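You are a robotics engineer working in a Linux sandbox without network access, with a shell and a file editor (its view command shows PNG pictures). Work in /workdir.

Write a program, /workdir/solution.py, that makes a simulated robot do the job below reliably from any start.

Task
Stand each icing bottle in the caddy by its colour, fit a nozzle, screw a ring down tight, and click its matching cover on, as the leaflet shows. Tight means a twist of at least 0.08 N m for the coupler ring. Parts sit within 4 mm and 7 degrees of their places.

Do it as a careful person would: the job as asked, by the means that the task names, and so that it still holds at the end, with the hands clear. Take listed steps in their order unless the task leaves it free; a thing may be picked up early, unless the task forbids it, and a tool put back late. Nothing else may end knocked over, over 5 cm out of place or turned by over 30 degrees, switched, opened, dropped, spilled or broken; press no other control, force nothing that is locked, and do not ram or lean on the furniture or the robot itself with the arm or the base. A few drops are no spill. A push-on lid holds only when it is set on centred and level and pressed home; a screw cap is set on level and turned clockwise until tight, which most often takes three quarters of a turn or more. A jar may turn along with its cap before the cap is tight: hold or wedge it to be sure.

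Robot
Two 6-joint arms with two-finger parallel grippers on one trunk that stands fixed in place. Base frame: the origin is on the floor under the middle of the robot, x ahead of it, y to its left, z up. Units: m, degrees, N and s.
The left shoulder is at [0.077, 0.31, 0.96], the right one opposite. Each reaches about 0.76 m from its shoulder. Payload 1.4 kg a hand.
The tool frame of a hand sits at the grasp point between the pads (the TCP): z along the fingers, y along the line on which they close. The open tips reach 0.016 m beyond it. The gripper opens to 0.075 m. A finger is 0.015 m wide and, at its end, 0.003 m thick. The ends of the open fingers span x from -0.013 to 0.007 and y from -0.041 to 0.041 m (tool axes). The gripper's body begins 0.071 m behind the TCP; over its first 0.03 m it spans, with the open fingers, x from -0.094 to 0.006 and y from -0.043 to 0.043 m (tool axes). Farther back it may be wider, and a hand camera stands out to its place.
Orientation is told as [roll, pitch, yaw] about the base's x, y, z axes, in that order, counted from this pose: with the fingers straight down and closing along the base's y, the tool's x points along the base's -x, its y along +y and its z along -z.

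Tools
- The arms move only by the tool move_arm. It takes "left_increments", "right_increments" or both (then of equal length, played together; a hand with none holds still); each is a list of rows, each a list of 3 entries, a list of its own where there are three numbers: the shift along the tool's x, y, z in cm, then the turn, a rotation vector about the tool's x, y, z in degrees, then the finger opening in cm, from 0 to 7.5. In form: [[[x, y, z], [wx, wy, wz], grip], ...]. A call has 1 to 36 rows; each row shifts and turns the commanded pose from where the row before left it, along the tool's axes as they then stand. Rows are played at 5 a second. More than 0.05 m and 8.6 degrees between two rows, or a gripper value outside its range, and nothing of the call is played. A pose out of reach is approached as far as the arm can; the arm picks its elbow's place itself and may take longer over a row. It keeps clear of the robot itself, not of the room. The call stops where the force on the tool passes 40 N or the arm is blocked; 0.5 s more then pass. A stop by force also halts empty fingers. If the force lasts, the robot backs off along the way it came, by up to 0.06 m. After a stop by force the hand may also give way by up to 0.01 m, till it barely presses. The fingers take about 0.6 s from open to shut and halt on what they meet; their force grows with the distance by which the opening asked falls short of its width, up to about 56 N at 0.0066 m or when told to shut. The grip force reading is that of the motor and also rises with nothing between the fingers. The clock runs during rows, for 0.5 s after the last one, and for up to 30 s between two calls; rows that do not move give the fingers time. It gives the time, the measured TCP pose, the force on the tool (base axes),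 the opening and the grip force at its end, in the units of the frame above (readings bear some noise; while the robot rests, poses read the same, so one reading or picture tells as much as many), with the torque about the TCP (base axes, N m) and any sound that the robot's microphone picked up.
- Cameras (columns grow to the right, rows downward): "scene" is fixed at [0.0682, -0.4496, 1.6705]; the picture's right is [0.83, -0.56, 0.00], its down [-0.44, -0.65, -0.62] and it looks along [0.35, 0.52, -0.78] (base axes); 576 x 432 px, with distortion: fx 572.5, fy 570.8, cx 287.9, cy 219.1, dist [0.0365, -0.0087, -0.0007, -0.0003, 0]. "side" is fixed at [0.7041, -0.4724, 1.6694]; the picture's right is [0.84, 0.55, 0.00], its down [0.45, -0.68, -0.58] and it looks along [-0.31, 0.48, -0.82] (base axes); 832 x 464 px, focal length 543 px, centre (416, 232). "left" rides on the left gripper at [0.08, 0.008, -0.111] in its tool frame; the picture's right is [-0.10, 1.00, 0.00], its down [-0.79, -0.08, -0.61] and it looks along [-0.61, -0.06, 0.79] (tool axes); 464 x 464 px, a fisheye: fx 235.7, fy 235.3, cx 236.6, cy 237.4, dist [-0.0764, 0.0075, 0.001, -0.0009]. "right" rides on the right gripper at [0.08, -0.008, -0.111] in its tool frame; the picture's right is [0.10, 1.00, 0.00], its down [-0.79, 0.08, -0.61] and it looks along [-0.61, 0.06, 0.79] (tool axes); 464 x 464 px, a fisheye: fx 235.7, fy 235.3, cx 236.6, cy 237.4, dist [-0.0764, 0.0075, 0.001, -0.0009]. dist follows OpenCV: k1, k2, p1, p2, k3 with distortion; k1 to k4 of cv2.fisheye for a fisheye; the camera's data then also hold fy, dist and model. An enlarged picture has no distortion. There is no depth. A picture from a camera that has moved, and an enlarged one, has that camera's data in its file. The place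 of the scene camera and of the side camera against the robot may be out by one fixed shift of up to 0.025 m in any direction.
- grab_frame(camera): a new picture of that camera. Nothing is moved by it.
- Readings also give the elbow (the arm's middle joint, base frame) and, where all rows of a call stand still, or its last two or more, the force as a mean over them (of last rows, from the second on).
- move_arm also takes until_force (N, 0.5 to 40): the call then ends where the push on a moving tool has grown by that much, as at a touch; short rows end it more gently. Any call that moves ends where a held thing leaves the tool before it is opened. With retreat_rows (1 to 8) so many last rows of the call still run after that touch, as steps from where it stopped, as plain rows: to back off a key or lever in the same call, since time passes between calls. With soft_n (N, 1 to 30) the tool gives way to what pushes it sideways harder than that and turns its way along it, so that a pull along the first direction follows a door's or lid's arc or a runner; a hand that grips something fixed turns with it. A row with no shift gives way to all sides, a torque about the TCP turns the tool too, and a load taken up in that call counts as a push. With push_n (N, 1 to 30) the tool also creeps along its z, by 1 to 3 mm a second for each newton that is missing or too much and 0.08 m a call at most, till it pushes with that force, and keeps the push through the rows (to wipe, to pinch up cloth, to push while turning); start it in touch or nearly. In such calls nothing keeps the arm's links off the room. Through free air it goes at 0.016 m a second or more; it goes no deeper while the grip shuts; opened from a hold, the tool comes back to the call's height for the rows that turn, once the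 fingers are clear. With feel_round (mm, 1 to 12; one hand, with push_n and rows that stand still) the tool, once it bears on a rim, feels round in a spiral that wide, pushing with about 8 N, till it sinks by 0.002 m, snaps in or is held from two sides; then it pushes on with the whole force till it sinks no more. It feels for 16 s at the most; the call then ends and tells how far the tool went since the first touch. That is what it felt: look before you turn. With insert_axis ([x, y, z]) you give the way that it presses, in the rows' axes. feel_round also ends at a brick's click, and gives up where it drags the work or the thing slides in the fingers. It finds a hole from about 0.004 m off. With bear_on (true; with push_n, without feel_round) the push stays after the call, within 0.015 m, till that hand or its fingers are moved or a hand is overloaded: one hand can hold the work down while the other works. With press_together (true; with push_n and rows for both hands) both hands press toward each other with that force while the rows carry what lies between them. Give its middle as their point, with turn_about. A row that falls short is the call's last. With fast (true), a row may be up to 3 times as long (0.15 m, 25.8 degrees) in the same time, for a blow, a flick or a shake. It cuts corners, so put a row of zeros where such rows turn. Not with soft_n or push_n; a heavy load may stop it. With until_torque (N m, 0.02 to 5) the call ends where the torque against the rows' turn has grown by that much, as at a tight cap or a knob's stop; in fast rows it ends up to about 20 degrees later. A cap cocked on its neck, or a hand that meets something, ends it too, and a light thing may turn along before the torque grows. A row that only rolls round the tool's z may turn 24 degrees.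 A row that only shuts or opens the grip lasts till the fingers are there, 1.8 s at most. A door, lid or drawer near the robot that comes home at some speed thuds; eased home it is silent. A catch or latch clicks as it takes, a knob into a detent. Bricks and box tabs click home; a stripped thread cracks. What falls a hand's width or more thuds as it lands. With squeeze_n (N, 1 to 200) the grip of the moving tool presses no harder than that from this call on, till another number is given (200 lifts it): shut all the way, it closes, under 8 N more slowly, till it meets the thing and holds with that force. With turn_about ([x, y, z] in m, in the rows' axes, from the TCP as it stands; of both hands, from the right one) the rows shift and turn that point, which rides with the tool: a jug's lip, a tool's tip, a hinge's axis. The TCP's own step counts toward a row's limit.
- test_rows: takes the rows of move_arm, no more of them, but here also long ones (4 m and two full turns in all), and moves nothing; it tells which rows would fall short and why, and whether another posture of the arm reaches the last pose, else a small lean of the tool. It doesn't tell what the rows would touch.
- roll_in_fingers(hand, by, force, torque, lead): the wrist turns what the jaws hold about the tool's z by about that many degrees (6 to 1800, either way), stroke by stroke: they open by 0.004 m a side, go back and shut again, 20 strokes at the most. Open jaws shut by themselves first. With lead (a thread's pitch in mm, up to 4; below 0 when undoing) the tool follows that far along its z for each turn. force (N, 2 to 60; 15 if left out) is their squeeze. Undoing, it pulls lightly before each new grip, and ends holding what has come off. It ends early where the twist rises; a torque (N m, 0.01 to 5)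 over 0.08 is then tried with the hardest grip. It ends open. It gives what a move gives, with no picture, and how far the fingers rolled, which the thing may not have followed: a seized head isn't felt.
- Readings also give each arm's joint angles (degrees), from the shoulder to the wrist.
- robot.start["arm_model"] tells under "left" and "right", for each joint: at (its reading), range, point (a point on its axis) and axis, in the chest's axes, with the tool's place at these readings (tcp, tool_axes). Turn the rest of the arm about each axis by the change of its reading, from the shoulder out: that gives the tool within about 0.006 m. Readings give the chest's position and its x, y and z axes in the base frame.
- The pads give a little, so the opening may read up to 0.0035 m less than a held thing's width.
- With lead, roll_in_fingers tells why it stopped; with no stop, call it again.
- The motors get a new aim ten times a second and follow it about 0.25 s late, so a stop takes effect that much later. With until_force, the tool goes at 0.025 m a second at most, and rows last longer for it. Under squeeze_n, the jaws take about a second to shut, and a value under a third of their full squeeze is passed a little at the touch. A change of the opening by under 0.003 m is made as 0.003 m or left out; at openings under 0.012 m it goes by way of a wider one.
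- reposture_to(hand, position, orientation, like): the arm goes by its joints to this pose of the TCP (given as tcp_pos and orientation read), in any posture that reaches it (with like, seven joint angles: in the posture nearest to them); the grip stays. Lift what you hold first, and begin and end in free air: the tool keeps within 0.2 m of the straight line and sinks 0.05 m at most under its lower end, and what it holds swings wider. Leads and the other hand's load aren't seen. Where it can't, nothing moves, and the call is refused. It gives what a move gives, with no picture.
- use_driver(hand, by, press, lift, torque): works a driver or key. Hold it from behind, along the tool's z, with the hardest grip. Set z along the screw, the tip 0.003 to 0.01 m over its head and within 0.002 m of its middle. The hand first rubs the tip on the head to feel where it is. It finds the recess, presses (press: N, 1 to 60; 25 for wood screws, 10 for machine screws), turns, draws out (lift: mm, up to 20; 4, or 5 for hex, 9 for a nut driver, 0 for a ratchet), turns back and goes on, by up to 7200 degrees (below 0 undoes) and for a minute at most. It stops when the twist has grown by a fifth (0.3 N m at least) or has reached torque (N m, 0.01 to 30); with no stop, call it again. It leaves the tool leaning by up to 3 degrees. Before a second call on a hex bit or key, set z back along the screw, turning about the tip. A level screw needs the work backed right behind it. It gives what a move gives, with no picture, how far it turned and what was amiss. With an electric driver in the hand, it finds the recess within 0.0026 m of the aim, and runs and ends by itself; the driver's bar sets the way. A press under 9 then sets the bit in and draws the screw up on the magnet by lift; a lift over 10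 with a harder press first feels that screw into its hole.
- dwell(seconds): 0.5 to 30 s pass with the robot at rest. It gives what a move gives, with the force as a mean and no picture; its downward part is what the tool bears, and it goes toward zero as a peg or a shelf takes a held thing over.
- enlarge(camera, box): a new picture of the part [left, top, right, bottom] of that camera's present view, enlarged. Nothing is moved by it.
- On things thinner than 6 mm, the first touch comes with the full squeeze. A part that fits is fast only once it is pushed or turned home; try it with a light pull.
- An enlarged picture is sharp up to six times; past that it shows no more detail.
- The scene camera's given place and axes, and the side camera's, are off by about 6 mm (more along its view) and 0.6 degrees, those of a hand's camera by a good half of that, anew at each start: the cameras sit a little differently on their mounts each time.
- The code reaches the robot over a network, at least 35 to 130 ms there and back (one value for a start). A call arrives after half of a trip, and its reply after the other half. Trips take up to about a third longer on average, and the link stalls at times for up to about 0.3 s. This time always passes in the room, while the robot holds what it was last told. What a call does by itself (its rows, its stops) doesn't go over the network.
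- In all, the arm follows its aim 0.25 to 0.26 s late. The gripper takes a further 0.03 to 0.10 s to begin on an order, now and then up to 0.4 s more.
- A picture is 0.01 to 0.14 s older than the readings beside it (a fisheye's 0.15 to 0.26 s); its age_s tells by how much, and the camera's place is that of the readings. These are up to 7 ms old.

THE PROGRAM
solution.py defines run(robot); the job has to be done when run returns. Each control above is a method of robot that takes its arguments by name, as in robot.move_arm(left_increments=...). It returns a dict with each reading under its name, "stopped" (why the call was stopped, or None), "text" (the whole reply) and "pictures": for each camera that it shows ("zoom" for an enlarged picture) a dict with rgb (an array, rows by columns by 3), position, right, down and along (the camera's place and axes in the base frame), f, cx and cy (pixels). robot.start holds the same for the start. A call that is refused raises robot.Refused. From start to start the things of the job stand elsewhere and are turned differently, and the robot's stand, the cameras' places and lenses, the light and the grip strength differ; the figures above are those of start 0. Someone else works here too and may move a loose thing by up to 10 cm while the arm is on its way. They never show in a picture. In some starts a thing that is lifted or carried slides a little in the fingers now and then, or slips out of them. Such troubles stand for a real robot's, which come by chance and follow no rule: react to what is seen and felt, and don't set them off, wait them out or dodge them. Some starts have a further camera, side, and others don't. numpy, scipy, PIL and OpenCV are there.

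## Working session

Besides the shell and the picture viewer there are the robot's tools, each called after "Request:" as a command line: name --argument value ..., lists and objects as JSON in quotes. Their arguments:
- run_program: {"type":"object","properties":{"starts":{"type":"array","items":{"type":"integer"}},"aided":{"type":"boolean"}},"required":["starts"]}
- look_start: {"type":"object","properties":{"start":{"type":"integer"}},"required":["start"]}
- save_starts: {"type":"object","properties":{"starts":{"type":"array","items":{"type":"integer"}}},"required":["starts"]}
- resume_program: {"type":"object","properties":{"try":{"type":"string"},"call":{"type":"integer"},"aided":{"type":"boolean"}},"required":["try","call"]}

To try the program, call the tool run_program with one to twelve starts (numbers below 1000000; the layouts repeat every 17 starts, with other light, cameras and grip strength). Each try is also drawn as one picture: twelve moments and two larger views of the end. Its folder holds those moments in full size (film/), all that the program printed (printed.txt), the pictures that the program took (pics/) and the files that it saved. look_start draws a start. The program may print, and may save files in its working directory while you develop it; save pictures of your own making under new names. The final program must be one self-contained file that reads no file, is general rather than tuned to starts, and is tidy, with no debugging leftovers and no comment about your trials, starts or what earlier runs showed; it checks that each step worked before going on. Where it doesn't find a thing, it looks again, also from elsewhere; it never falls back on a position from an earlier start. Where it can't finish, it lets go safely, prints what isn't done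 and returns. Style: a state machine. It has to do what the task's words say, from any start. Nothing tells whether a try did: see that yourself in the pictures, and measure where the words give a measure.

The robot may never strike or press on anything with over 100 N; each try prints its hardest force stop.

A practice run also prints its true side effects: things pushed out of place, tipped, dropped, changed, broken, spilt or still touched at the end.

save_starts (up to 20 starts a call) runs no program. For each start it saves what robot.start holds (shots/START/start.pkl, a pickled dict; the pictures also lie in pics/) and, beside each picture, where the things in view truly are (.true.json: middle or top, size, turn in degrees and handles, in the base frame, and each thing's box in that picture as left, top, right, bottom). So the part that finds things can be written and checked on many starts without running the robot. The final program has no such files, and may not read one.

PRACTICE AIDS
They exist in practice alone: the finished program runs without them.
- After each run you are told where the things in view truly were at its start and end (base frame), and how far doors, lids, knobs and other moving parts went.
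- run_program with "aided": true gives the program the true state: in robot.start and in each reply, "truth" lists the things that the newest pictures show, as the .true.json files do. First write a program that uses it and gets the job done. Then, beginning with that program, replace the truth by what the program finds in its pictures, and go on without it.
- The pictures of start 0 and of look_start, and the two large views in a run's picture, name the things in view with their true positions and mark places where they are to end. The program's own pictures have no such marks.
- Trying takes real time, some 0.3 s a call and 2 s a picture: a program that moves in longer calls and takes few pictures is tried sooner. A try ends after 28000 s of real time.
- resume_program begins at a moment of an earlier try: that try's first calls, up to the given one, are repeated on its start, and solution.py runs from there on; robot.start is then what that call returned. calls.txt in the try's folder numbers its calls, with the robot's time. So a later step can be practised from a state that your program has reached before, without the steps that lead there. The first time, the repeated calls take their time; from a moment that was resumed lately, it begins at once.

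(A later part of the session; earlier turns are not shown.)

```bash
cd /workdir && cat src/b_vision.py
```

```text
# ---------------------------------------------------------------- pictures

PINK, YELLOW, GREEN, BLUE, PALE, WOOD, OTHER = range(7)
COLOUR_NAMES = ("pink", "yellow", "green", "blue")


def colour_classes(rgb):
    hue, richness, level = np.moveaxis(cv2.cvtColor(rgb / 255, cv2.COLOR_RGB2HSV), -1, 0)
    return np.select([level < 0.06,
                      ((hue > 315) | (hue < 14)) & (richness > 0.28),
                      (hue > 38) & (hue < 65) & (richness > 0.62),
                      (hue >= 65) & (hue < 150) & (richness > 0.35),
                      (hue > 185) & (hue < 245) & (richness > 0.27),
                      richness < 0.35,
                      (hue >= 14) & (hue < 42)],
                     [OTHER, PINK, YELLOW, GREEN, BLUE, PALE, WOOD], OTHER)


class Picture:
    """One picture with its lens; points are given in the camera's own axes."""

    def __init__(self, data):
        self.rgb = data["rgb"]
        self.size = np.array(self.rgb.shape[1::-1])
        self.focal = np.array([data["f"], data.get("fy", data["f"])], float)
        self.centre = np.array([data["cx"], data["cy"]], float) - 0.5
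        self.lens = data.get("model")
        self.dist = np.array(data.get("dist", np.zeros(5)), float)
        axes = np.array([data["right"], data["down"], data["along"]], float).T
        self.given = Pose(data["position"], Rotation.from_matrix(axes).as_matrix())
        self.soft = cv2.GaussianBlur(self.rgb.astype(np.float32), (0, 0), 0.7 if self.lens else 1.0)
        self.classes = colour_classes(self.soft)

    def project(self, points):
        xy, z, k = points[..., :2], points[..., 2:], self.dist
        if self.lens == "fisheye":
            r = np.linalg.norm(xy, axis=-1, keepdims=True) + 1e-12
            a = np.minimum(np.arctan2(r, z), 1.5)
            u = xy / r * a * (1 + a**2 * (k[0] + a**2 * (k[1] + a**2 * (k[2] + a**2 * k[3]))))
        else:
            u = xy / np.maximum(z, 1e-3)
            r2 = np.minimum((u * u).sum(-1, keepdims=True), 2.0)
            u = u * (1 + r2 * (k[0] + r2 * k[1]))
        return u * self.focal + self.centre

    def rays(self, pixels):
        u = (np.asarray(pixels, float) - self.centre) / self.focal
        seen = np.linalg.norm(u, axis=-1, keepdims=True) + 1e-12
        a, k = seen, self.dist
        for _ in range(8):
            a = seen / (1 + a**2 * (k[0] + a**2 * k[1]))
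        if self.lens == "fisheye":
            return np.concatenate([u / seen * np.sin(a), np.cos(a)], -1)
        return unit(np.concatenate([u / seen * a, np.ones_like(a)], -1))

    def shows(self, pixels, border=3):
        inside = ((pixels > border) & (pixels < self.size - 1 - border)).all(-1)
        if self.lens == "fisheye":
            inside &= np.linalg.norm(pixels - self.centre, axis=-1) < self.size[0] / 2 - border
        return inside

    def sample(self, pixels):
        grid = np.asarray(pixels, np.float32).reshape(len(pixels), -1, 2)
        out = cv2.remap(self.soft, grid[..., 0], grid[..., 1], cv2.INTER_CUBIC, borderMode=cv2.BORDER_REPLICATE)
        return out.reshape(np.shape(pixels)[:-1] + (3,))

    def class_at(self, pixels):
        column, row = np.moveaxis(np.clip(np.rint(pixels), 0, self.size - 1).astype(int), -1, 0)
        return np.where(self.shows(pixels), self.classes[row, column], OTHER)


# ---------------------------------------------------------------- shapes

COMPASS = np.array([flat(k * np.pi / 4)[:2] for k in range(8)])
ANY, LIGHT, DARK, TINT = range(4)     # what marks an edge; LIGHT and DARK tell of its inner side


class Edges:
    """Points on a shape's visible edges, each with a tangent, a step to the inner side and a cue."""

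    def __init__(self, points, tangents, inward, cues):
        self.points, self.tangents, self.inward, self.cues = points, tangents, inward, cues

    @staticmethod
    def join(parts):
        return Edges(*(np.concatenate([getattr(e, name) for e in parts])
                       for name in ("points", "tangents", "inward", "cues")))

    @staticmethod
    def circle(centre, radius, cue, gap):
        a = np.linspace(0, 2 * np.pi, max(16, int(2 * np.pi * radius / gap)), endpoint=False)
        out = np.c_[np.cos(a), np.sin(a), 0 * a]
        return Edges(centre + radius * out, np.cross(UP, out), -out, np.full(len(a), cue))

    @staticmethod
    def line(a, b, inward, cue, gap):
        a, b = np.asarray(a, float), np.asarray(b, float)
        n = max(2, int(np.linalg.norm(b - a) / gap))
        share = (np.arange(n)[:, None] + 0.5) / n
        return Edges(a + share * (b - a), np.tile(unit(b - a), (n, 1)), np.tile(inward, (n, 1)), np.full(n, cue))

    def only(self, keep):
        return Edges(self.points[keep], self.tangents[keep], self.inward[keep], self.cues[keep])


class Lathe:
    """A round part about its z axis, with its foot at the origin. All figures are in mm.

    outline and bore are (radius, height) pairs; rims are (radius, height, cue) creases or colour
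    borders; walls are (radius, height, radius, height, cue) stretches that show as silhouettes;
    skin is the height at which its own colour shows; finest is the largest pixel at which it can be told;
    least is the share of its edge points that a picture has to bear out; rests are the leans, in degrees,
    at which it can come to rest; hollow is the radius of the opening that it shows from below.
    """

    STEPS = np.r_[np.arange(1, 12), np.arange(12, 110, 2)] * MM

    def __init__(self, name, outline, rims, walls, skin, finest, least, rests, hollow=0, bore=None):
        self.name, self.skin, self.finest, self.least = name, skin * MM, finest * MM, least
        self.rests, self.hollow = np.array(rests) * DEG, hollow * MM
        self.outline = np.array(outline) * MM
        self.bore = None if bore is None else np.array(bore) * MM
        self.rims = [(r * MM, z * MM, cue) for r, z, cue in rims]
        self.walls = [(*(np.array(wall[:4]) * MM), wall[4]) for wall in walls]
        self.radius, self.height = self.outline.max(0)
        self.middle = UP * self.height / 2
        self.span = np.hypot(self.radius, self.height / 2)

    def hides(self, points, eye, grow):
        """Which points the part hides from the eye."""
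        sight = unit(eye - points)
        ahead = np.maximum(((self.middle - points) * sight).sum(1) - self.span, 0)
        near = np.linalg.norm(np.cross(self.middle - points, sight), axis=1) < self.span + abs(grow)
        way = points[near, None] + sight[near, None] * (ahead[near, None] + self.STEPS)[..., None]
        r, z = np.hypot(way[..., 0], way[..., 1]), way[..., 2]
        solid = (z > -grow) & (z < self.height + grow) & (r < self.radius_at(z) + grow)
        if self.bore is not None:
            solid &= r > np.interp(z, *self.bore.T[::-1]) - grow
        hidden = np.zeros(len(points), bool)
        hidden[near] = solid.any(1)
        return hidden

    def leaning(self, lean):
        """Its pose where it touches the ground over the origin, with its top leaning towards +x."""
        return Pose(UP * (self.outline @ [abs(np.sin(lean)), -np.cos(lean)]).max(), rot([0, lean, 0]))

    def topples(self, rest):
        """How much farther it may lean before it falls from that rest into another."""
        corner = np.arctan(2 * self.radius / self.height)
        return np.pi / 2 - corner if np.sin(rest) > 0.5 else corner

    def stances(self, lean, height):
        """Its poses, turned every way that looks different, as it rests at that lean on a ground of that height."""
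        turns = np.arange(0, 360, 10 if np.sin(lean) > 0.1 else 360) * DEG
        return [Pose(UP * height, rot(turn * UP)) @ self.leaning(lean) for turn in turns]

    def radius_at(self, height):
        return np.interp(height, *self.outline.T[::-1])

    def distance(self, points):
        r, z = np.hypot(points[..., 0], points[..., 1]), points[..., 2]
        heights = np.linspace(0, self.height, 25)
        out = np.maximum(r[..., None] - self.radius_at(heights), 0)
        return np.hypot(out, np.maximum(np.abs(z[..., None] - heights) - self.height / 48, 0)).min(-1)

    def skin_points(self, feet, axis, eye, aside=0.0):
        """Where parts standing on these feet show their own colour to the eye."""
        core = feet + self.skin * axis
        across = unit(np.cross(axis, eye - core))
        return core + self.radius_at(self.skin) * (np.cos(aside) * np.cross(across, axis) + np.sin(aside) * across)

    def edges(self, eye, gap):
        parts = [Edges.circle(UP * z, r, cue, gap) for r, z, cue in self.rims]
        if self.hollow and eye[2] < 0:
            parts.append(Edges.circle(np.zeros(3), self.hollow, DARK, gap))
        for r0, z0, r1, z1, cue in self.walls:
            cosine = (r0 + (r0 - r1) / (z1 - z0) * (z0 - eye[2])) / (np.hypot(*eye[:2]) + 1e-9)
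            if abs(cosine) < 0.97:
                for side in (1, -1):
                    out = flat(heading(eye) + side * np.arccos(cosine))
                    parts.append(Edges.line(out * r0 + UP * z0, out * r1 + UP * z1, -out, cue, gap))
        edges = Edges.join(parts)
        return edges.only(~self.hides(edges.points, eye, -0.15 * MM))


def box_hides(points, eye, normals, offsets):
    """Which points the convex solid {normals . x <= offsets} hides from the eye."""
    start = offsets - normals @ eye
    pace = (points - eye) @ normals.T
    with np.errstate(divide="ignore", invalid="ignore"):
        share = start / pace
    enter = np.where(pace < 0, share, 0).max(1)
    leave = np.where(pace >= 0, share, 1).min(1)
    return enter < np.minimum(leave, 1)


class Block:
    """A convex solid, given by its faces' outward NORMALS and their OFFSETS from the origin."""

    NORMALS = OFFSETS = None
    finest, least = 3 * MM, 0.55

    def hides(self, points, eye, grow):
        return box_hides(points, eye, self.NORMALS, self.OFFSETS + grow)

    def distance(self, points):
        return (points @ self.NORMALS.T - self.OFFSETS).max(-1)


class Plate(Block):
    """The robot's cross plate, on which both arms stand, in the base frame."""

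    NORMALS = np.array([[1, 0, 0], [0, 1, 0], [0, -1, 0], [0, 0, 1.0]])
    OFFSETS = np.array([0.163, 0.435, 0.435, 0.85])
    middle, span = np.zeros(3), np.inf


class Leaflet(Block):
    """The leaflet on its stand, with the middle of its lower edge at the origin, leaning towards +x."""

    HALF, LEAN, HEIGHT = 0.215, 35 * DEG, 0.27
    NORMALS = np.array([[-np.cos(LEAN), 0, np.sin(LEAN)], [1, 0, 0], [0, 1, 0], [0, -1, 0], [0, 0, 1]])
    OFFSETS = np.array([0, 0.2, HALF, HALF, HEIGHT])
    name, middle, span = "leaflet", np.zeros(3), HALF

    def edges(self, eye, gap):
        slope, half = np.array([np.sin(self.LEAN), 0, np.cos(self.LEAN)]), np.array([0, self.HALF, 0])
        sides = [Edges.line(k * half, k * half + 0.05 * slope, -k * unit(half), LIGHT, gap) for k in (1, -1)]
        return Edges.join(sides + [Edges.line(-half, half, slope, LIGHT, 3 * gap)])


class Caddy(Block):
    """The wooden block, with its foot's middle at the origin and its holes along x, pink to blue."""

    HALF = np.array([133, 40]) * MM
    HEIGHT, FLOOR = 28 * MM, 8 * MM
    HOLES = (np.arange(4) - 1.5) * 66 * MM
    HOLE_RADIUS = 21 * MM
    TAG_Y, TAG_HALF = -31 * MM, np.array([18, 6]) * MM
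    TAGS = np.c_[HOLES, [TAG_Y] * 4, [HEIGHT] * 4]
    NORMALS = np.array([[1, 0, 0], [-1, 0, 0], [0, 1, 0], [0, -1, 0], [0, 0, 1.0]])
    OFFSETS = np.r_[np.repeat(HALF, 2), HEIGHT]
    name, middle, span = "caddy", UP * HEIGHT, 0.14

    def frame(self, centre, half, trim, cue, gap):
        lines = []
        for k in range(4):
            out, along = flat(k * np.pi / 2), flat((k + 1) * np.pi / 2)
            middle, reach = centre + out * half[k % 2], along * (half[1 - k % 2] - trim)
            lines.append(Edges.line(middle - reach, middle + reach, -out, cue, gap))
        return lines

    def edges(self, eye, gap):
        gap *= 2
        parts = self.frame(self.middle, self.HALF, 6 * MM, ANY, gap * 1.5)
        for tag in self.TAGS:
            parts.append(Edges.circle(tag * [1, 0, 1], self.HOLE_RADIUS, ANY, gap))
            parts += self.frame(tag, self.TAG_HALF, MM, TINT, gap * 0.7)
        return Edges.join(parts)


class Fingers:
    """The gripper as its own camera sees it, in the tool frame."""

    OUTER = np.array([[6, 3.4, 13], [6, 5.7, 0], [6, 7.5, -10], [6, 15.7, -30], [6, 23.9, -50]]) * MM
    INNER = np.array([[-8.2, 0.1, 12], [-18.5, 0.1, 0], [-34.5, 1.6, -15], [-46.8, 2.3, -30]]) * MM
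    name, middle, span = "fingers", np.zeros(3), 0.07

    def __init__(self, opening):
        self.half = opening / 2

    def hides(self, points, eye, grow):
        hidden = box_hides(points, eye, np.array([[1, 0, 0], [-1, 0, 0], [0, 1, 0], [0, -1, 0], [0, 0, 1.0]]),
                           np.array([10, 95, 28, 28, -56]) * MM + [grow, grow, self.half, self.half, grow])
        for side in (1, -1):
            normals = np.array([[1, 0, 0], [0, 0, 1], [0, -side, 0], [0, side, 0.33], [-1, 0, 0.97]])
            offsets = np.array([6.5 * MM, 16 * MM, -self.half, self.half + 7.5 * MM, 19.5 * MM])
            hidden |= box_hides(points, eye, normals, offsets + grow)
        return hidden

    def edges(self, eye, gap):
        parts = []
        for side in (1, -1):
            for corners, inward in ((self.OUTER, [0, -side, 0]), (self.INNER, [1, 0, 0])):
                corners = corners * [1, side, 1] + [0, side * self.half, 0]
                parts += [Edges.line(a, b, inward, ANY, gap) for a, b in zip(corners, corners[1:])]
        return Edges.join(parts)


BOTTLE = Lathe(
    "bottle", skin=30, finest=2.4, least=0.6, rests=[0, 90],
    outline=[(19, 0), (19, 64), (17.5, 66.7), (10.5, 71.5), (10.5, 84), (7.4, 84.1), (5.6, 94)],
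    rims=[(19, 57, TINT), (4.5, 94, TINT), (18.7, 0.6, ANY)],
    walls=[(19, 3, 19, 55, ANY)])
NOZZLE = Lathe(
    "nozzle", skin=14, finest=0.9, least=0.42, rests=[0, 105], hollow=7.25,
    outline=[(10, 0), (10, 1), (8.5, 1.1), (8.5, 11.5), (2.9, 32)],
    rims=[(10, 1, ANY), (8.55, 1.2, DARK), (2.9, 32, LIGHT), (2.1, 32, DARK)],
    walls=[(8.5, 2, 8.5, 11, ANY), (7.7, 14.4, 3.1, 31, ANY)])
RING = Lathe(
    "ring", skin=9, finest=1.0, least=0.6, rests=[0, 90, 180], hollow=11,
    outline=[(14.5, 0), (14.5, 14.5), (13.8, 14.6), (13.8, 16)],
    bore=[(12, 0), (12, 14), (9.1, 14.1), (9.1, 16)],
    rims=[(9.1, 16, ANY), (14.45, 0, ANY), (13.8, 16, ANY)],
    walls=[(14.55, 1, 14.55, 14, ANY)])
COVER = Lathe(
    "cover", skin=11, finest=1.0, least=0.55, rests=[0, 90, 180], hollow=6.1,
    outline=[(8.5, 0), (8.5, 17.5), (7.8, 19.2), (6, 20)],
    rims=[(8.45, 0, TINT), (7.9, 19.1, TINT)],
    walls=[(8.5, 1, 8.5, 17, TINT)])
CADDY, LEAFLET, PLATE = Caddy(), Leaflet(), Plate()


# ---------------------------------------------------------------- fitting shapes to pictures

def edge_strength(step, colour, cues):
    """How well a colour step towards the inner side fits each cue, relative to the brightness there."""
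    level = np.linalg.norm(colour, axis=-1) + 25
    light = (step * unit(colour)).sum(-1)
    tint = np.sqrt(np.maximum((step * step).sum(-1) - light**2, 0))
    cues = cues.reshape((-1,) + (1,) * (light.ndim - 1))
    light = np.select([cues == LIGHT, cues == DARK, cues == TINT],
                      [np.maximum(light, 0), np.maximum(-light, 0), 0.3 * np.abs(light)], np.abs(light))
    return np.hypot(light, tint * np.where((cues == LIGHT) | (cues == DARK), light > 0, 2.5)) / level


class View:
    """A picture together with its camera's pose and the solids that may block the sight."""

    def __init__(self, picture, camera, blockers=()):
        self.picture, self.camera, self.blockers = picture, camera, blockers

    def project(self, points):
        return self.picture.project(self.camera.local(points))

    def pixel_size(self, point):
        local = self.camera.local(point)
        slant = 1.0 if self.picture.lens else max(unit(local)[2], 0.5) ** 1.5
        return slant * np.linalg.norm(local) / self.picture.focal[0]

    def clear(self, points):
        """Which points lie in the picture with nothing before them."""
        keep = self.picture.shows(self.project(points))
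        grow = 0.6 * MM + 1.5 * self.pixel_size(points.mean(0))
        for shape, pose in self.blockers:
            if keep.any():
                keep[keep] = ~shape.hides(pose.local(points[keep]), pose.local(self.camera.p), grow)
        return keep

    def outline(self, shape, pose, spacing=3.0, depth=1.0):
        """Visible edge points with their pixels, inward normals and cues, and the share not hidden.

        What is hidden is judged as if the shape stood that many times as far from the camera.
        """
        gap = max(spacing * self.pixel_size(pose.apply(shape.middle)), 0.5 * MM)
        edges = shape.edges(pose.local(self.camera.p), gap)
        keep = self.clear(self.camera.p + depth * (pose.apply(edges.points) - self.camera.p))
        edges = edges.only(keep)
        points = pose.apply(edges.points)
        pixels = self.project(points)
        along = unit(self.project(points + 1e-4 * edges.tangents @ pose.R.T) - pixels)
        normals = along[:, ::-1] * [-1, 1]
        inner = self.project(points + 1e-4 * edges.inward @ pose.R.T) - pixels
        normals *= np.where((inner * normals).sum(1) < 0, -1, 1)[:, None]
        return points, pixels, normals, edges.cues, keep.mean()

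    def nearest_edges(self, pixels, normals, cues, reach):
        """The distance along each normal to the likeliest edge, and that edge's strength."""
        steps = np.arange(-reach - 1, reach + 1.01, 0.5)
        line = pixels[:, None] + normals[:, None] * steps[:, None]
        side = normals[:, None, ::-1] * [-1, 1]
        colours = sum(self.picture.sample(line + k * side) for k in (-1, 0, 1)) / 3
        change = colours[:, 2:] - colours[:, :-2]
        strength = edge_strength(change, (colours[:, 2:] + colours[:, :-2]) / 2, cues)
        peak = (strength[:, 1:-1] >= strength[:, 2:]) & (strength[:, 1:-1] > strength[:, :-2])
        appeal = np.where(peak, np.sqrt(strength[:, 1:-1]), 0) * np.exp(-0.7 * (steps[2:-2] / reach) ** 2)
        rows, best = np.arange(len(pixels)), appeal.argmax(1) + 1
        found = np.where(appeal.max(1) > 0, strength[rows, best], 0)
        size = np.linalg.norm(change, axis=2)
        best = np.clip(best + np.stack([size[rows, best + k] for k in (-1, 0, 1)]).argmax(0) - 1, 1, len(steps) - 4)
        a, b, c = (size[rows, best + k] for k in (-1, 0, 1))
        fine = np.clip(0.5 * (a - c) / np.minimum(a - 2 * b + c, -1e-6), -1, 1)
        return steps[best + 1] + 0.5 * fine, found

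    def contrast(self, places, normals, cues, step):
        """How well an outline matches the picture; places holds, for each edge point, a row of pixels."""
        across = normals[:, None] * max(0.7, step * 0.6)
        inner, outer = self.picture.sample(places + across), self.picture.sample(places - across)
        strength = edge_strength(inner - outer, (inner + outer) / 2, cues)
        return (self.picture.shows(places) * strength / (strength + 0.12)).mean(0)

    def match(self, shape, pose, shifts, step):
        """How well the shape matches the picture at each of these shifts from the pose."""
        points, _, normals, cues, share = self.outline(shape, pose)
        if len(points) < 12 or share < 0.35:
            return np.zeros(len(shifts))
        keep = evenly(len(points), 60)
        return self.contrast(self.project(points[keep, None] + shifts), normals[keep], cues[keep], step)

    def hits(self, pixels, height):
        """Where the rays through these pixels meet that level, as far as that is in the work area."""
        rays = self.picture.rays(pixels[self.picture.shows(pixels)]) @ self.camera.R.T
        points = self.camera.p + rays * (height - self.camera.p[2]) / np.minimum(rays[:, 2:], -1e-3)
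        return points[in_work_area(points)]

    def class_at(self, points):
        return self.picture.class_at(self.project(points))

    def colour_of(self, shape, pose):
        """The colour class that most of the part's skin shows, or None if there is no such class."""
        points = shape.skin_points(pose.p, pose.axis, self.camera.p, np.linspace(-0.9, 0.9, 9)[:, None])
        if shape is BOTTLE and unit(self.camera.p - pose.p) @ pose.axis > np.cos(28 * DEG):
            points = pose.apply(Edges.circle(UP * shape.height, 2 * MM, ANY, MM).points)
        counts = np.bincount(self.class_at(points[self.clear(points)]), minlength=OTHER + 1)
        return int(counts.argmax()) if counts.max() >= max(2, 0.6 * counts.sum()) else None

    def rough_twist(self, shape, pose, spread):
        """The likeliest twist that slides the shape's outline onto its best match in the picture."""
        points, pixels, normals, cues, _ = self.outline(shape, pose)
        if len(points) < 12:
            return np.zeros(6)
        anchor = points.mean(0)
        lens = self.slopes(anchor[None])[0] @ twist_map(pose.apply(shape.middle), anchor)[:3]
        doubt = lens @ spread @ lens.T + np.eye(2)
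        reach = min(3.5 * np.sqrt(np.linalg.eigvalsh(doubt)[-1]), 90.0)
        step = max(1.0, reach / 30)
        shifts, keep = mesh(*[np.arange(-reach, reach + 1e-6, step)] * 2), evenly(len(points), 160)
        match = self.contrast(pixels[keep, None] + shifts, normals[keep], cues[keep], step)
        shift = shifts[np.argmax(match - 0.004 * ((shifts @ np.linalg.inv(doubt)) * shifts).sum(1))]
        return spread @ lens.T @ np.linalg.solve(doubt, shift)

    def fit(self, shape, pose, spread, guess=None):
        """Fits the shape's pose to the picture, given the covariance of the twist about its middle."""
        centre = pose.apply(shape.middle)
        start, to_foot = Pose(centre, pose.R), Pose(-shape.middle)
        twist = start.twist_to(guess @ Pose(shape.middle)) if guess else self.rough_twist(shape, pose, spread)
        scale = 1.0 if self.picture.lens else max(1.3, 0.4 * MM / self.pixel_size(centre))
        for reach in np.array([4, 3.5, 3, 2, 2, 1.5]) * scale:
            now = start.nudged(twist)
            depth = np.linalg.norm(centre - self.camera.p) / np.linalg.norm(now.p - self.camera.p)
            points, pixels, normals, cues, share = self.outline(shape, now @ to_foot, depth=depth)
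            if len(points) < 12:
                return None
            misses, strength = self.nearest_edges(pixels, normals, cues, reach)
            pull = np.einsum("ni,nij->nj", normals, self.slopes(points))
            J = np.c_[pull, np.cross(points - now.p, pull)]
            wanted = misses + J @ twist
            trust = np.clip((strength - 0.012) / 0.04, 0, 1) / (0.6 * scale) ** 2
            for _ in range(4):
                left = wanted - J @ twist
                weights = trust / (1 + (left / (0.3 * reach)) ** 2) ** 2
                info, evidence = J.T @ (J * weights[:, None]), J.T @ (weights * wanted)
                twist = spread @ np.linalg.solve(np.eye(6) + info @ spread, evidence)
        agree = (np.abs(wanted - J @ twist) < 0.6 * scale) & (strength > 0.025)
        facing = np.maximum(COMPASS @ normals.T, 0) ** 4
        weakest = (facing @ agree / (facing.sum(1) + 1)).min()
        return Fit(start.nudged(twist) @ to_foot, info, evidence, agree.mean(), weakest, share)

    def slopes(self, points):
        """Pixels moved per metre that the points move along each base axis."""
        pixels = self.project(points)
        return np.stack([(self.project(points + 1e-5 * e) - pixels) / 1e-5 for e in np.eye(3)], -1)


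class Fit:
    """A fitted pose and what the picture tells of its twist.

    share is how much of the outline is in sight, quality how much of that the picture bears out, and weakest
    the same for the side of the outline that fares worst.
    """

    def __init__(self, pose, info, evidence, quality, weakest, share):
        self.pose, self.info, self.evidence = pose, info, evidence
        self.quality, self.weakest, self.share = quality, weakest, share


# ---------------------------------------------------------------- finding things

def best_apart(found, gap, count):
    """The best of these (score, pose, middle) finds whose middles lie apart."""
    kept = []
    for score, pose, middle in sorted(found, key=lambda find: -find[0]):
        if score > 0.2 and len(kept) < count and all(np.linalg.norm(middle - m) > gap for _, m in kept):
            kept.append((pose, middle))
    return [pose for pose, _ in kept]


def sweep_part(view, shape, stances, classes):
    """Likely poses of a part that rests in one of these stances (poses over the origin), either way round."""
    step = 1.4 if view.picture.lens else 2.5 if len(stances) == 1 else 3.5
    pixels = mesh(*[np.arange(0, size, step) for size in view.picture.size])
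    found = []
    for stance in stances:
        middle = stance.apply(shape.middle)
        feet = view.hits(pixels, middle[2]) - middle + stance.p
        feet = feet[np.isin(view.class_at(shape.skin_points(feet, stance.axis, view.camera.p)), classes)]
        tiles, tile_of = np.unique(np.rint(feet[:, :2] / 0.04) @ [1000, 1], return_inverse=True)
        for tile in range(len(tiles)):
            some = feet[tile_of == tile]
            centre = some.mean(0)
            if len(some) > 3 and view.pixel_size(centre) < max(shape.finest, 1.8 * MM):
                scores = view.match(shape, Pose(centre, stance.R), some - centre, step)
                pose = Pose(some[scores.argmax()], stance.R)
                found.append((scores.max(), pose, pose.apply(shape.middle)))
    poses = best_apart(found, shape.radius, 14)
    return poses + [pose.turned(np.pi * UP, pose.apply(shape.middle)) for pose in poses if len(stances) > 1]


def sweep_slide(view, shape, pose, tool):
    """The likeliest pose of a held part that has slid down between the pads, and perhaps swung."""
    closing, pinch = tool.R[:, 1], tool.apply(PINCH)
    shifts = mesh(np.arange(-4, 4.1) * MM, np.arange(0, 0.3 * shape.height, MM)) @ [np.cross(closing, UP), -UP]
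    found = []
    for swing in np.arange(-12, 13, 6) * DEG:
        swung = pose.turned(swing * closing, pinch)
        scores = view.match(shape, swung, shifts, 2.5)
        found.append((scores.max(), swung.shifted(shifts[scores.argmax()])))
    return max(found, key=lambda find: find[0])[1]


def sweep_caddy(view):
    """Likely poses of the caddy, from the colours of its tags."""
    pixels = mesh(*[np.arange(0, size, 2.0) for size in view.picture.size])
    spots = view.hits(pixels, TABLE_Z + CADDY.HEIGHT)
    classes = view.class_at(spots)
    tinted = [spots[classes == colour] for colour in range(4)]
    tinted = [some[evenly(len(some), 1200)] for some in tinted]
    found = []
    for yaw in np.arange(0, 360, 3) * DEG:
        R = rot(yaw * UP)
        tags = CADDY.TAGS @ R.T
        feet = np.vstack([some - tag for some, tag in zip(tinted, tags)])
        feet = feet[(view.class_at(feet[:, None] + tags) == np.arange(4)).sum(1) >= 3]
        tiles, tile_of = np.unique(np.rint(feet[:, :2] / 0.06) @ [1000, 1], return_inverse=True)
        for tile in range(len(tiles)):
            centre = feet[tile_of == tile].mean(0)
            shifts = mesh(np.arange(-24, 25, 2), np.arange(-20, 21, 2), [0]) * MM @ R.T
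            scores = view.match(CADDY, Pose(centre, R), shifts, 2.5)
            found.append((scores.max(), Pose(centre + shifts[scores.argmax()], R), centre + tags[0]))
    return best_apart(found, 0.02, 4)


def sweep_leaflet(view, caddy):
    """Likely poses of the leaflet, which stands behind the caddy."""
    centre = caddy.p + [0.12, 0.04, 0]
    shifts = mesh(np.arange(-90, 110, 4), np.arange(-160, 160, 4), [0]) * MM
    found = []
    for yaw in np.arange(-12, 12.1, 1.5) * DEG:
        scores = view.match(LEAFLET, Pose(centre, rot(yaw * UP)), shifts, 3)
        pose = Pose(centre + shifts[scores.argmax()], rot(yaw * UP))
        found.append((scores.max(), pose, pose.p))
    return best_apart(found, 0.01, 2)
```

```bash
cd /workdir && cat src/e_world.py src/c_filter.py
```

```text
# ---------------------------------------------------------------- the things on the table

class Part:
    """How one kind of part is handled, in mm and N.

    seat: its foot's height on what carries it; entry: how far above that it first meets it; pinch: the height
    at which it is held; width: its width there; toe: the height that the fingertips stay above; colours: the
    classes that its skin shows, unless each has a colour of its own.
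    """

    def __init__(self, seat, entry, pinch, width, toe, squeeze, colours=None):
        self.seat, self.entry, self.pinch, self.width, self.toe = np.array([seat, entry, pinch, width, toe]) * MM
        self.squeeze, self.colours = squeeze, colours
        self.opening = self.width + 15 * MM


PARTS = {BOTTLE: Part(seat=8, entry=20, pinch=50, width=38, toe=3.5, squeeze=15),
         NOZZLE: Part(seat=84, entry=10, pinch=7, width=17, toe=4.8, squeeze=22, colours=range(OTHER + 1)),
         RING: Part(seat=80, entry=36, pinch=8.5, width=29, toe=3.5, squeeze=15, colours=[PALE]),
         COVER: Part(seat=105, entry=11, pinch=11.5, width=17, toe=3.5, squeeze=25)}
SEEN, HIDDEN, MISSING = "seen", "hidden", "missing"


class World:
    """The things, kept up to date from the hand cameras."""

    CELL = 0.01
    IN_HAND = np.array([0.5 * MM, 0.3 * MM, 0.5 * MM, 0.8 * DEG, 1.2 * DEG, 0])
    SLIDE = np.array([0.8 * MM, 0.2 * MM, 3 * MM, 2 * DEG, 8 * DEG, 0])
    FAR_SLIDE = np.array([8 * MM, 0.2 * MM, 12 * MM, 2 * DEG, 10 * DEG, 0])
    KNOCK = np.array([2 * MM, 0.2 * MM, 2.5 * MM, 2 * DEG, 8 * DEG, 0])

    def __init__(self, robot):
        self.link, self.belief = Link(robot), Belief()
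        self.arms = self.left, self.right = [Arm(self.link, self.belief, side) for side in ("left", "right")]
        self.caddy, self.leaflet = Thing(self.belief, CADDY), Thing(self.belief, LEAFLET)
        self.parts = [Thing(self.belief, shape, k if shape in (BOTTLE, COVER) else None)
                      for shape in PARTS for k in range(4)]
        self.things = [self.caddy, self.leaflet] + self.parts
        xs, ys = (np.arange(low, high, self.CELL) for low, high in WORK_AREA.T)
        self.cells = mesh(xs, ys, [TABLE_Z]).reshape(len(xs), len(ys), 3)
        self.wood = np.zeros(self.cells.shape[:2], bool)
        self.placed = set()

    def other(self, arm):
        return self.right if arm is self.left else self.left

    def known(self):
        return [thing for thing in self.things if thing.known]

    def unfound(self):
        return [thing for thing in self.things if thing.anchor is None]

    def solids(self, *skipped):
        return [(PLATE, Pose())] + [(thing.shape, thing.pose) for thing in self.known() if thing not in skipped]

    def view(self, arm, picture, *skipped):
        fingers = [(Fingers(each.opening), each.pose) for each in self.arms]
        return View(picture, arm.camera, fingers + self.solids(*skipped))

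    # ---- following known things

    @staticmethod
    def floor(view, shape, centre):
        """What even a perfect fit leaves in doubt."""
        sight, pixel = centre - view.camera.p, view.pixel_size(centre)
        floor = np.diag(np.repeat([0.04 * MM + 0.15 * pixel, 0.1 * DEG + 0.2 * pixel / shape.span], 3) ** 2)
        floor[:3, :3] += np.outer(sight, sight) * ((0.8 * MM + 0.4 * pixel) / shape.span) ** 2
        floor[3:5, 3:5] += np.eye(2) * (0.8 * DEG) ** 2
        return floor

    def upsets(self, arm, view, thing):
        """Ways in which the thing may have been moved without going elsewhere.

        Each is a doubt, a pose to try, and the quality and gain in quality that it takes to believe it.
        """
        least = thing.shape.least + 0.05
        if thing.holder is arm:
            return [(self.SLIDE, None, least, 0.12),
                    (self.FAR_SLIDE, sweep_slide(view, thing.shape, thing.pose, arm.pose), least, 0.25)]
        if thing.in_hand:
            return [(self.SLIDE, None, 0.72, 0.12)]
        if thing.holder:
            return [(sigmas(2, 1.5, 3, 0), None, least, 0.12)]
        return [(sigmas(6, 0.5, 0.2, 3 if thing.fallen or thing.shape not in PARTS else 0), None, least, 0.12)]

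    def see(self, arm, picture, thing, guess=None):
        """Fits the thing to the picture and learns from it. Tells if it is SEEN, HIDDEN or MISSING."""
        shape, pose, centre = thing.shape, thing.pose, thing.middle
        view = self.view(arm, picture, thing)
        if view.pixel_size(centre) > shape.finest:
            return HIDDEN
        H = thing.sensitivity(centre) - arm.camera_sensitivity(centre)
        floor = self.floor(view, shape, centre)
        spread = H @ self.belief.P @ H.T + floor
        fit = view.fit(shape, pose, spread, guess)
        if fit is None or fit.share < (0.1 if thing.in_hand else 0.2):
            return HIDDEN
        if fit.quality < 0.88 and fit.share > 0.35 and not guess:
            for doubt, start, least, gain in self.upsets(arm, view, thing):
                slack = H[:, thing.where] @ thing.root(doubt)
                loose = view.fit(shape, pose, spread + slack @ slack.T, start)
                if loose and loose.quality > max(least, fit.quality + gain):
                    thing.loosen(doubt)
                    fit = loose
        borne_out = fit.quality / shape.least * self.colour_fits(view, thing, fit.pose)
        if borne_out < np.interp(fit.share, [0.2, 0.55], [1.1, 0.85]):
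            return MISSING if fit.share > 0.55 and borne_out < 0.7 else HIDDEN
        self.belief.update(H, fit, floor)
        return SEEN

    @staticmethod
    def colour_fits(view, thing, pose):
        return thing.colour is None or view.colour_of(thing.shape, pose) not in set(range(4)) - {thing.colour}

    def see_fingers(self, arm, picture):
        """Learns from the hand's own fingers how its camera sits, trying several depths along its view."""
        view, fingers, tool = View(picture, arm.camera), Fingers(arm.opening), arm.pose
        H = arm.sensitivity(tool.p) - arm.camera_sensitivity(tool.p)
        floor = self.floor(view, fingers, tool.p)
        spread = H @ self.belief.P @ H.T + floor
        shifts = np.outer([0, -5, 5, -10, 10], view.camera.axis) * MM
        trials = [view.fit(fingers, tool.shifted(shift), spread) for shift in shifts]
        best = max(filter(None, trials), key=lambda fit: fit.quality, default=None)
        fit = best and view.fit(fingers, tool, spread, best.pose)
        if fit and fit.quality > 0.8:
            self.belief.update(H, fit, floor)

    def see_all(self, arm, picture):
        """Follows the caddy and the parts that the picture shows, and tells how each fared."""
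        camera = arm.camera
        things = [thing for thing in self.known() if thing is not self.leaflet
                  and picture.shows(picture.project(camera.local(thing.middle)), -60)]
        things.sort(key=lambda thing: (thing.holder is not arm, -thing.shape.span))
        return {thing: self.see(arm, picture, thing) for thing in things}

    # ---- finding things

    def take_in(self, arm, picture):
        """Learns all that the picture shows: known things, moved or new ones, and the bare table."""
        if picture.lens and not any(part.holder is arm for part in self.parts):
            self.see_fingers(arm, picture)
        if not self.oriented(arm, picture):
            return
        outcomes = self.see_all(arm, picture)
        for thing, outcome in outcomes.items():
            if outcome == MISSING and not thing.holder:
                thing.lose()
        if picture.lens:
            self.find_furniture(arm, picture)
        if self.caddy.known:
            for shape in (BOTTLE, RING, COVER, NOZZLE):
                self.find_parts(arm, picture, shape)
            view = self.view(arm, picture)
            near = np.linalg.norm(self.cells - view.camera.p, axis=-1) < 0.6
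            self.wood |= near & (view.class_at(self.cells) == WOOD)

    def oriented(self, arm, picture):
        """Whether the arm's camera is placed well enough to follow things; the caddy gives its first bearings."""
        if arm not in self.placed and picture.lens:
            view = View(picture, arm.camera, [(Fingers(arm.opening), arm.pose)])
            for fit in self.trial_fits(arm, view, CADDY, sweep_caddy(view), sigmas(4, 1, 0.5, 3))[:1]:
                if fit.quality > CADDY.least + 0.15:
                    if self.caddy.known:
                        self.caddy.loosen(sigmas(1, 0, 0, 0.2))
                        self.see(arm, picture, self.caddy, guess=fit.pose)
                    self.placed.add(arm)
        return arm in self.placed

    def trial_fits(self, arm, view, shape, poses, doubt):
        """Fits at these poses, the best first; the camera's own doubt counts too."""
        fits = []
        for pose in poses:
            centre = pose.apply(shape.middle)
            H = arm.camera_sensitivity(centre)
            fits.append(view.fit(shape, pose, H @ self.belief.P @ H.T + np.diag(doubt**2)))
        return sorted((fit for fit in fits if fit and fit.share > 0.5), key=lambda fit: -fit.quality)

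    def adopt(self, arm, picture, thing, pose, doubt):
        """Takes the thing to be where the picture shows it, resting at that pose's height and lean."""
        thing.put(pose, doubt)
        if self.see(arm, picture, thing, guess=pose) != SEEN:
            thing.anchor = None

    @staticmethod
    def grounded(view, shape, pose, stance):
        """The pose, at that stance's height and lean, which looks the same from the camera."""
        centre, eye = pose.apply(shape.middle), view.camera.p
        centre = eye + (centre - eye) * (stance.apply(shape.middle) - eye)[2] / (centre - eye)[2]
        R = rot((heading(pose.R[:, 1]) - heading(stance.R[:, 1])) * UP) @ stance.R
        return Pose(centre - R @ shape.middle, R)

    def find_furniture(self, arm, picture):
        for thing in (self.caddy, self.leaflet):
            if not thing.known and (thing is self.caddy or self.caddy.known):
                view, shape = self.view(arm, picture), thing.shape
                poses = sweep_caddy(view) if shape is CADDY else sweep_leaflet(view, self.caddy.pose)
                for fit in self.trial_fits(arm, view, shape, poses, sigmas(4, 1, 0.5, 3))[:1]:
                    if fit.quality > shape.least + 0.1:
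                        pose = self.grounded(view, shape, fit.pose, Pose(UP * TABLE_Z))
                        self.adopt(arm, picture, thing, pose, sigmas(25, 0.3, 0.1, 5))

    def find_parts(self, arm, picture, shape):
        """Looks for the unfound parts of that shape; one that has been lost may also have fallen over."""
        wanted = [thing for thing in self.unfound() if thing.shape is shape]
        if not wanted or (picture.lens and shape is not BOTTLE):
            return
        view, finds = self.view(arm, picture), []
        colours = PARTS[shape].colours or [thing.colour for thing in wanted]
        for lean in shape.rests if any(thing.losses for thing in wanted) else [0]:
            poses = sweep_part(view, shape, shape.stances(lean, (TABLE_Z + TRAY_Z) / 2), colours)
            fits = self.trial_fits(arm, view, shape, poses, sigmas(2, 2, 0.5, 5 * np.sin(lean)))
            finds += [(fit, lean) for fit in fits if lean == 0 or fit.weakest > 0.35]
        for fit, lean in sorted(finds, key=lambda find: -find[0].quality):
            colour = view.colour_of(shape, fit.pose)
            stance = shape.stances(lean, self.ground_under(view, shape, fit.pose))[0]
            pose = self.grounded(view, shape, fit.pose, stance)
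            takers = [thing for thing in wanted if thing.anchor is None and thing.colour in (None, colour)
                      and not thing.misled_at(pose.apply(shape.middle))]
            if takers and fit.quality > shape.least + 0.05 and self.room_for(shape, pose):
                self.adopt(arm, picture, takers[0], pose, sigmas(12, 1.5, 2, 10) if lean else sigmas(12, 1.0, 0.3, 0))

    @staticmethod
    def ground_under(view, shape, pose):
        """The height of the table or of the tray, by the colour round the part."""
        middle = pose.apply(shape.middle)
        radius = np.hypot(shape.radius, np.linalg.norm((middle - pose.p)[:2])) + 5 * MM
        around = Edges.circle(np.r_[middle[:2], (TABLE_Z + TRAY_Z) / 2], radius, ANY, 4 * MM).points
        return TABLE_Z if (view.class_at(around) == WOOD).mean() > 0.35 else TRAY_Z

    def room_for(self, shape, pose):
        middle = pose.apply(shape.middle)[None]
        return all(t.shape.distance(t.pose.local(middle))[0] > shape.radius - 4 * MM for t in self.known())

    def small_parts_hint(self, arm, picture):
        """Where a whole picture seems to show rings, or None."""
        view = self.view(arm, picture)
        poses = sweep_part(view, RING, RING.stances(0, TRAY_Z), [PALE])
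        fits = self.trial_fits(arm, view, RING, poses, sigmas(2, 2, 0.5, 0))
        feet = [fit.pose.p for fit in fits if fit.quality > RING.least]
        return np.median(feet[:4], 0) if feet else None

    def near_table(self, point):
        """Whether the table is known to reach near that point, or might for all that is known."""
        cells = self.cells[self.wood] if self.wood.any() else self.cells.reshape(-1, 3)
        return (np.linalg.norm(cells - point, axis=1) < 0.12).sum() > 15

    def bare(self, points):
        """Which points are over table that has been seen to be bare."""
        cells = np.rint((points[:, :2] - WORK_AREA[0]) / self.CELL).astype(int)
        return in_work_area(points) & self.wood[tuple(np.clip(cells, 0, np.array(self.wood.shape) - 1).T)]

    def free_spots(self):
        """Places on the bare table, away from its edges and from all things."""
        inland = cv2.distanceTransform(np.pad(self.wood, 1).astype(np.uint8), cv2.DIST_L2, 5)[1:-1, 1:-1]
        spots = self.cells[::2, ::2][inland[::2, ::2] * self.CELL > 0.045]
        for thing in self.known():
            if not thing.in_hand:
                spots = spots[thing.shape.distance(thing.pose.local(spots)) > 0.05]
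        return spots


# ---------------------------------------------------------------- what is known of the arms and things

def sigmas(across, up, lean, spin):
    """Standard deviations of a twist, from mm and degrees."""
    return np.array([across * MM, across * MM, up * MM, lean * DEG, lean * DEG, spin * DEG])


class Belief:
    """One Kalman filter over the arms' errors and the poses of the things."""

    def __init__(self):
        self.x, self.P = np.zeros(0), np.zeros((0, 0))

    def add(self, doubt):
        where = slice(len(self.x), len(self.x) + len(doubt))
        self.x, self.P = np.pad(self.x, (0, len(doubt))), np.pad(self.P, (0, len(doubt)))
        self.loosen(where, np.diag(doubt))
        return where

    def loosen(self, where, root, keep=1.0):
        """Keeps that share of what is known of these states and adds the covariance root @ root.T."""
        self.x[where] *= keep
        self.P[where, :] *= np.reshape(keep, (-1, 1))
        self.P[:, where] *= keep
        self.P[where, where] += root @ root.T

    def redefine(self, where, H):
        """Lets these states stand for the errors that H draws from the whole state."""
        change = np.eye(len(self.x))
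        change[where] = H
        self.x[where], self.P = 0, change @ self.P @ change.T

    def blank(self):
        return np.zeros((6, len(self.x)))

    def update(self, H, fit, floor):
        gain = self.P @ H.T @ np.linalg.inv(np.eye(6) + fit.info @ (H @ self.P @ H.T + floor))
        self.x += gain @ fit.evidence
        self.P -= gain @ fit.info @ H @ self.P
        self.P = (self.P + self.P.T) / 2


class Thing:
    """A thing with an estimated pose, relative to its holder (an arm or another thing) if it has one."""

    def __init__(self, belief, shape, colour=None):
        self.belief, self.shape, self.colour = belief, shape, colour
        self.where = belief.add(np.zeros(6))
        self.anchor = self.holder = None
        self.fast, self.losses = False, []

    def __str__(self):
        return self.shape.name if self.colour is None else f"{COLOUR_NAMES[self.colour]} {self.shape.name}"

    @property
    def known(self):
        return self.anchor is not None and (not isinstance(self.holder, Thing) or self.holder.known)

    @property
    def in_hand(self):
        return self.holder is not None and not isinstance(self.holder, Thing)

    @property
    def fallen(self):
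        return self.pose.axis[2] < np.cos(45 * DEG)

    @property
    def own(self):
        return self.anchor.nudged(self.belief.x[self.where])

    @property
    def pose(self):
        return self.holder.pose @ self.own if self.holder else self.own

    @property
    def middle(self):
        return self.pose.apply(self.shape.middle)

    def root(self, doubt):
        """A square root of the covariance for that doubt; a thing in the hand pivots about the pinch."""
        return twist_map(PINCH, self.anchor.p, self.anchor.R) * doubt if self.in_hand else np.diag(doubt)

    def put(self, own, doubt, holder=None):
        self.anchor, self.holder = own, holder
        self.belief.loosen(self.where, self.root(doubt), keep=0.0)

    def loosen(self, doubt):
        self.belief.loosen(self.where, self.root(doubt))

    def grip(self, arm, doubt):
        """The closing pads centre the thing between them and square it; what else is known of it stays."""
        pose, tool = self.pose, arm.pose
        apart = self.sensitivity(pose.p) - arm.sensitivity(pose.p)
        self.belief.redefine(self.where, twist_map(pose.p, pose.p, tool.R.T) @ apart)
        hold = tool.inverse() @ pose
        self.anchor, self.holder = squared(Pose(hold.p * [1, 0, 1], turn_onto(UP, hold.axis * [1, 0, 1]))), arm
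        self.belief.loosen(self.where, self.root(doubt), keep=np.array([1, 0, 1, 0, 1, 0]))
        self.losses = []

    def lose(self):
        self.losses.append(self.middle)
        self.anchor = self.holder = None
        self.fast = False

    def misled_at(self, point):
        """Whether the thing has been lost there so often that it must be something else that shows there."""
        return sum(np.linalg.norm(place - point) < 0.025 for place in self.losses) >= 3

    def sensitivity(self, point):
        """How the state moves the thing, as a twist about that point."""
        H = self.holder.sensitivity(point) if self.holder else self.belief.blank()
        H[:, self.where] = twist_map(self.pose.p, point, self.holder.pose.R if self.holder else np.eye(3))
        return H


class Calibration:
    """Where one arm's tool and camera truly are, for given readings."""

    STRAY = sigmas(0.6, 0.6, 0.25, 0.25)

    def __init__(self, belief, chain, mount):
        self.belief, self.chain, self.mount = belief, chain, mount
        self.stand = belief.add(sigmas(6, 6, 1.0, 1.0))
        self.offsets = belief.add(np.array([1.0, 1.0, 1.0, 2.5, 2.0, 2.0]) * DEG)
        self.sag = belief.add(np.array([0.001, 0.1, 0.15, 1.0, 1.0, 0.001]) * DEG)
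        self.seat = belief.add(sigmas(2.4, 2.4, 0.35, 0.35))
        belief.loosen(self.seat, np.r_[4 * MM * mount.axis, 0, 0, 0][:, None])
        self.stray = belief.add(self.STRAY)

    def moved(self, change):
        """What the model does not explain is forgotten as the posture changes."""
        keep = np.exp(-np.linalg.norm(change) / 0.8 - 0.01)
        self.belief.loosen(self.stray, np.diag(self.STRAY) * np.sqrt(1 - keep**2), keep)

    def bend(self, q):
        return self.belief.x[self.offsets] + self.belief.x[self.sag] * self.chain.weight_torque(q)

    def true(self, read, q):
        x, chain = self.belief.x, self.chain
        tool = chain.forward(q + self.bend(q))[0] @ chain.forward(q)[0].inverse() @ read
        return tool.turned(x[self.stand][3:], chain.base).shifted(x[self.stand][:3]).nudged(x[self.stray])

    def posture(self, goal, q):
        """The joint readings, near q, at which the tool is truly at the goal; None if there are none."""
        x = self.belief.x
        plain = goal.nudged(-x[self.stray]).shifted(-x[self.stand][:3]).turned(-x[self.stand][3:], self.chain.base)
        bent = self.chain.solve(plain, q)
        return None if bent is None else bent - self.bend(bent - x[self.offsets])

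    def camera(self, tool):
        return tool @ self.mount.nudged(self.belief.x[self.seat])

    def sensitivity(self, tool, q, point):
        H, J = self.belief.blank(), self.chain.jacobian(q, point)
        H[:, self.stand] = twist_map(self.chain.base, point)
        H[:, self.offsets] = J
        H[:, self.sag] = J * self.chain.weight_torque(q)
        H[:, self.stray] = twist_map(tool.p, point)
        return H
```

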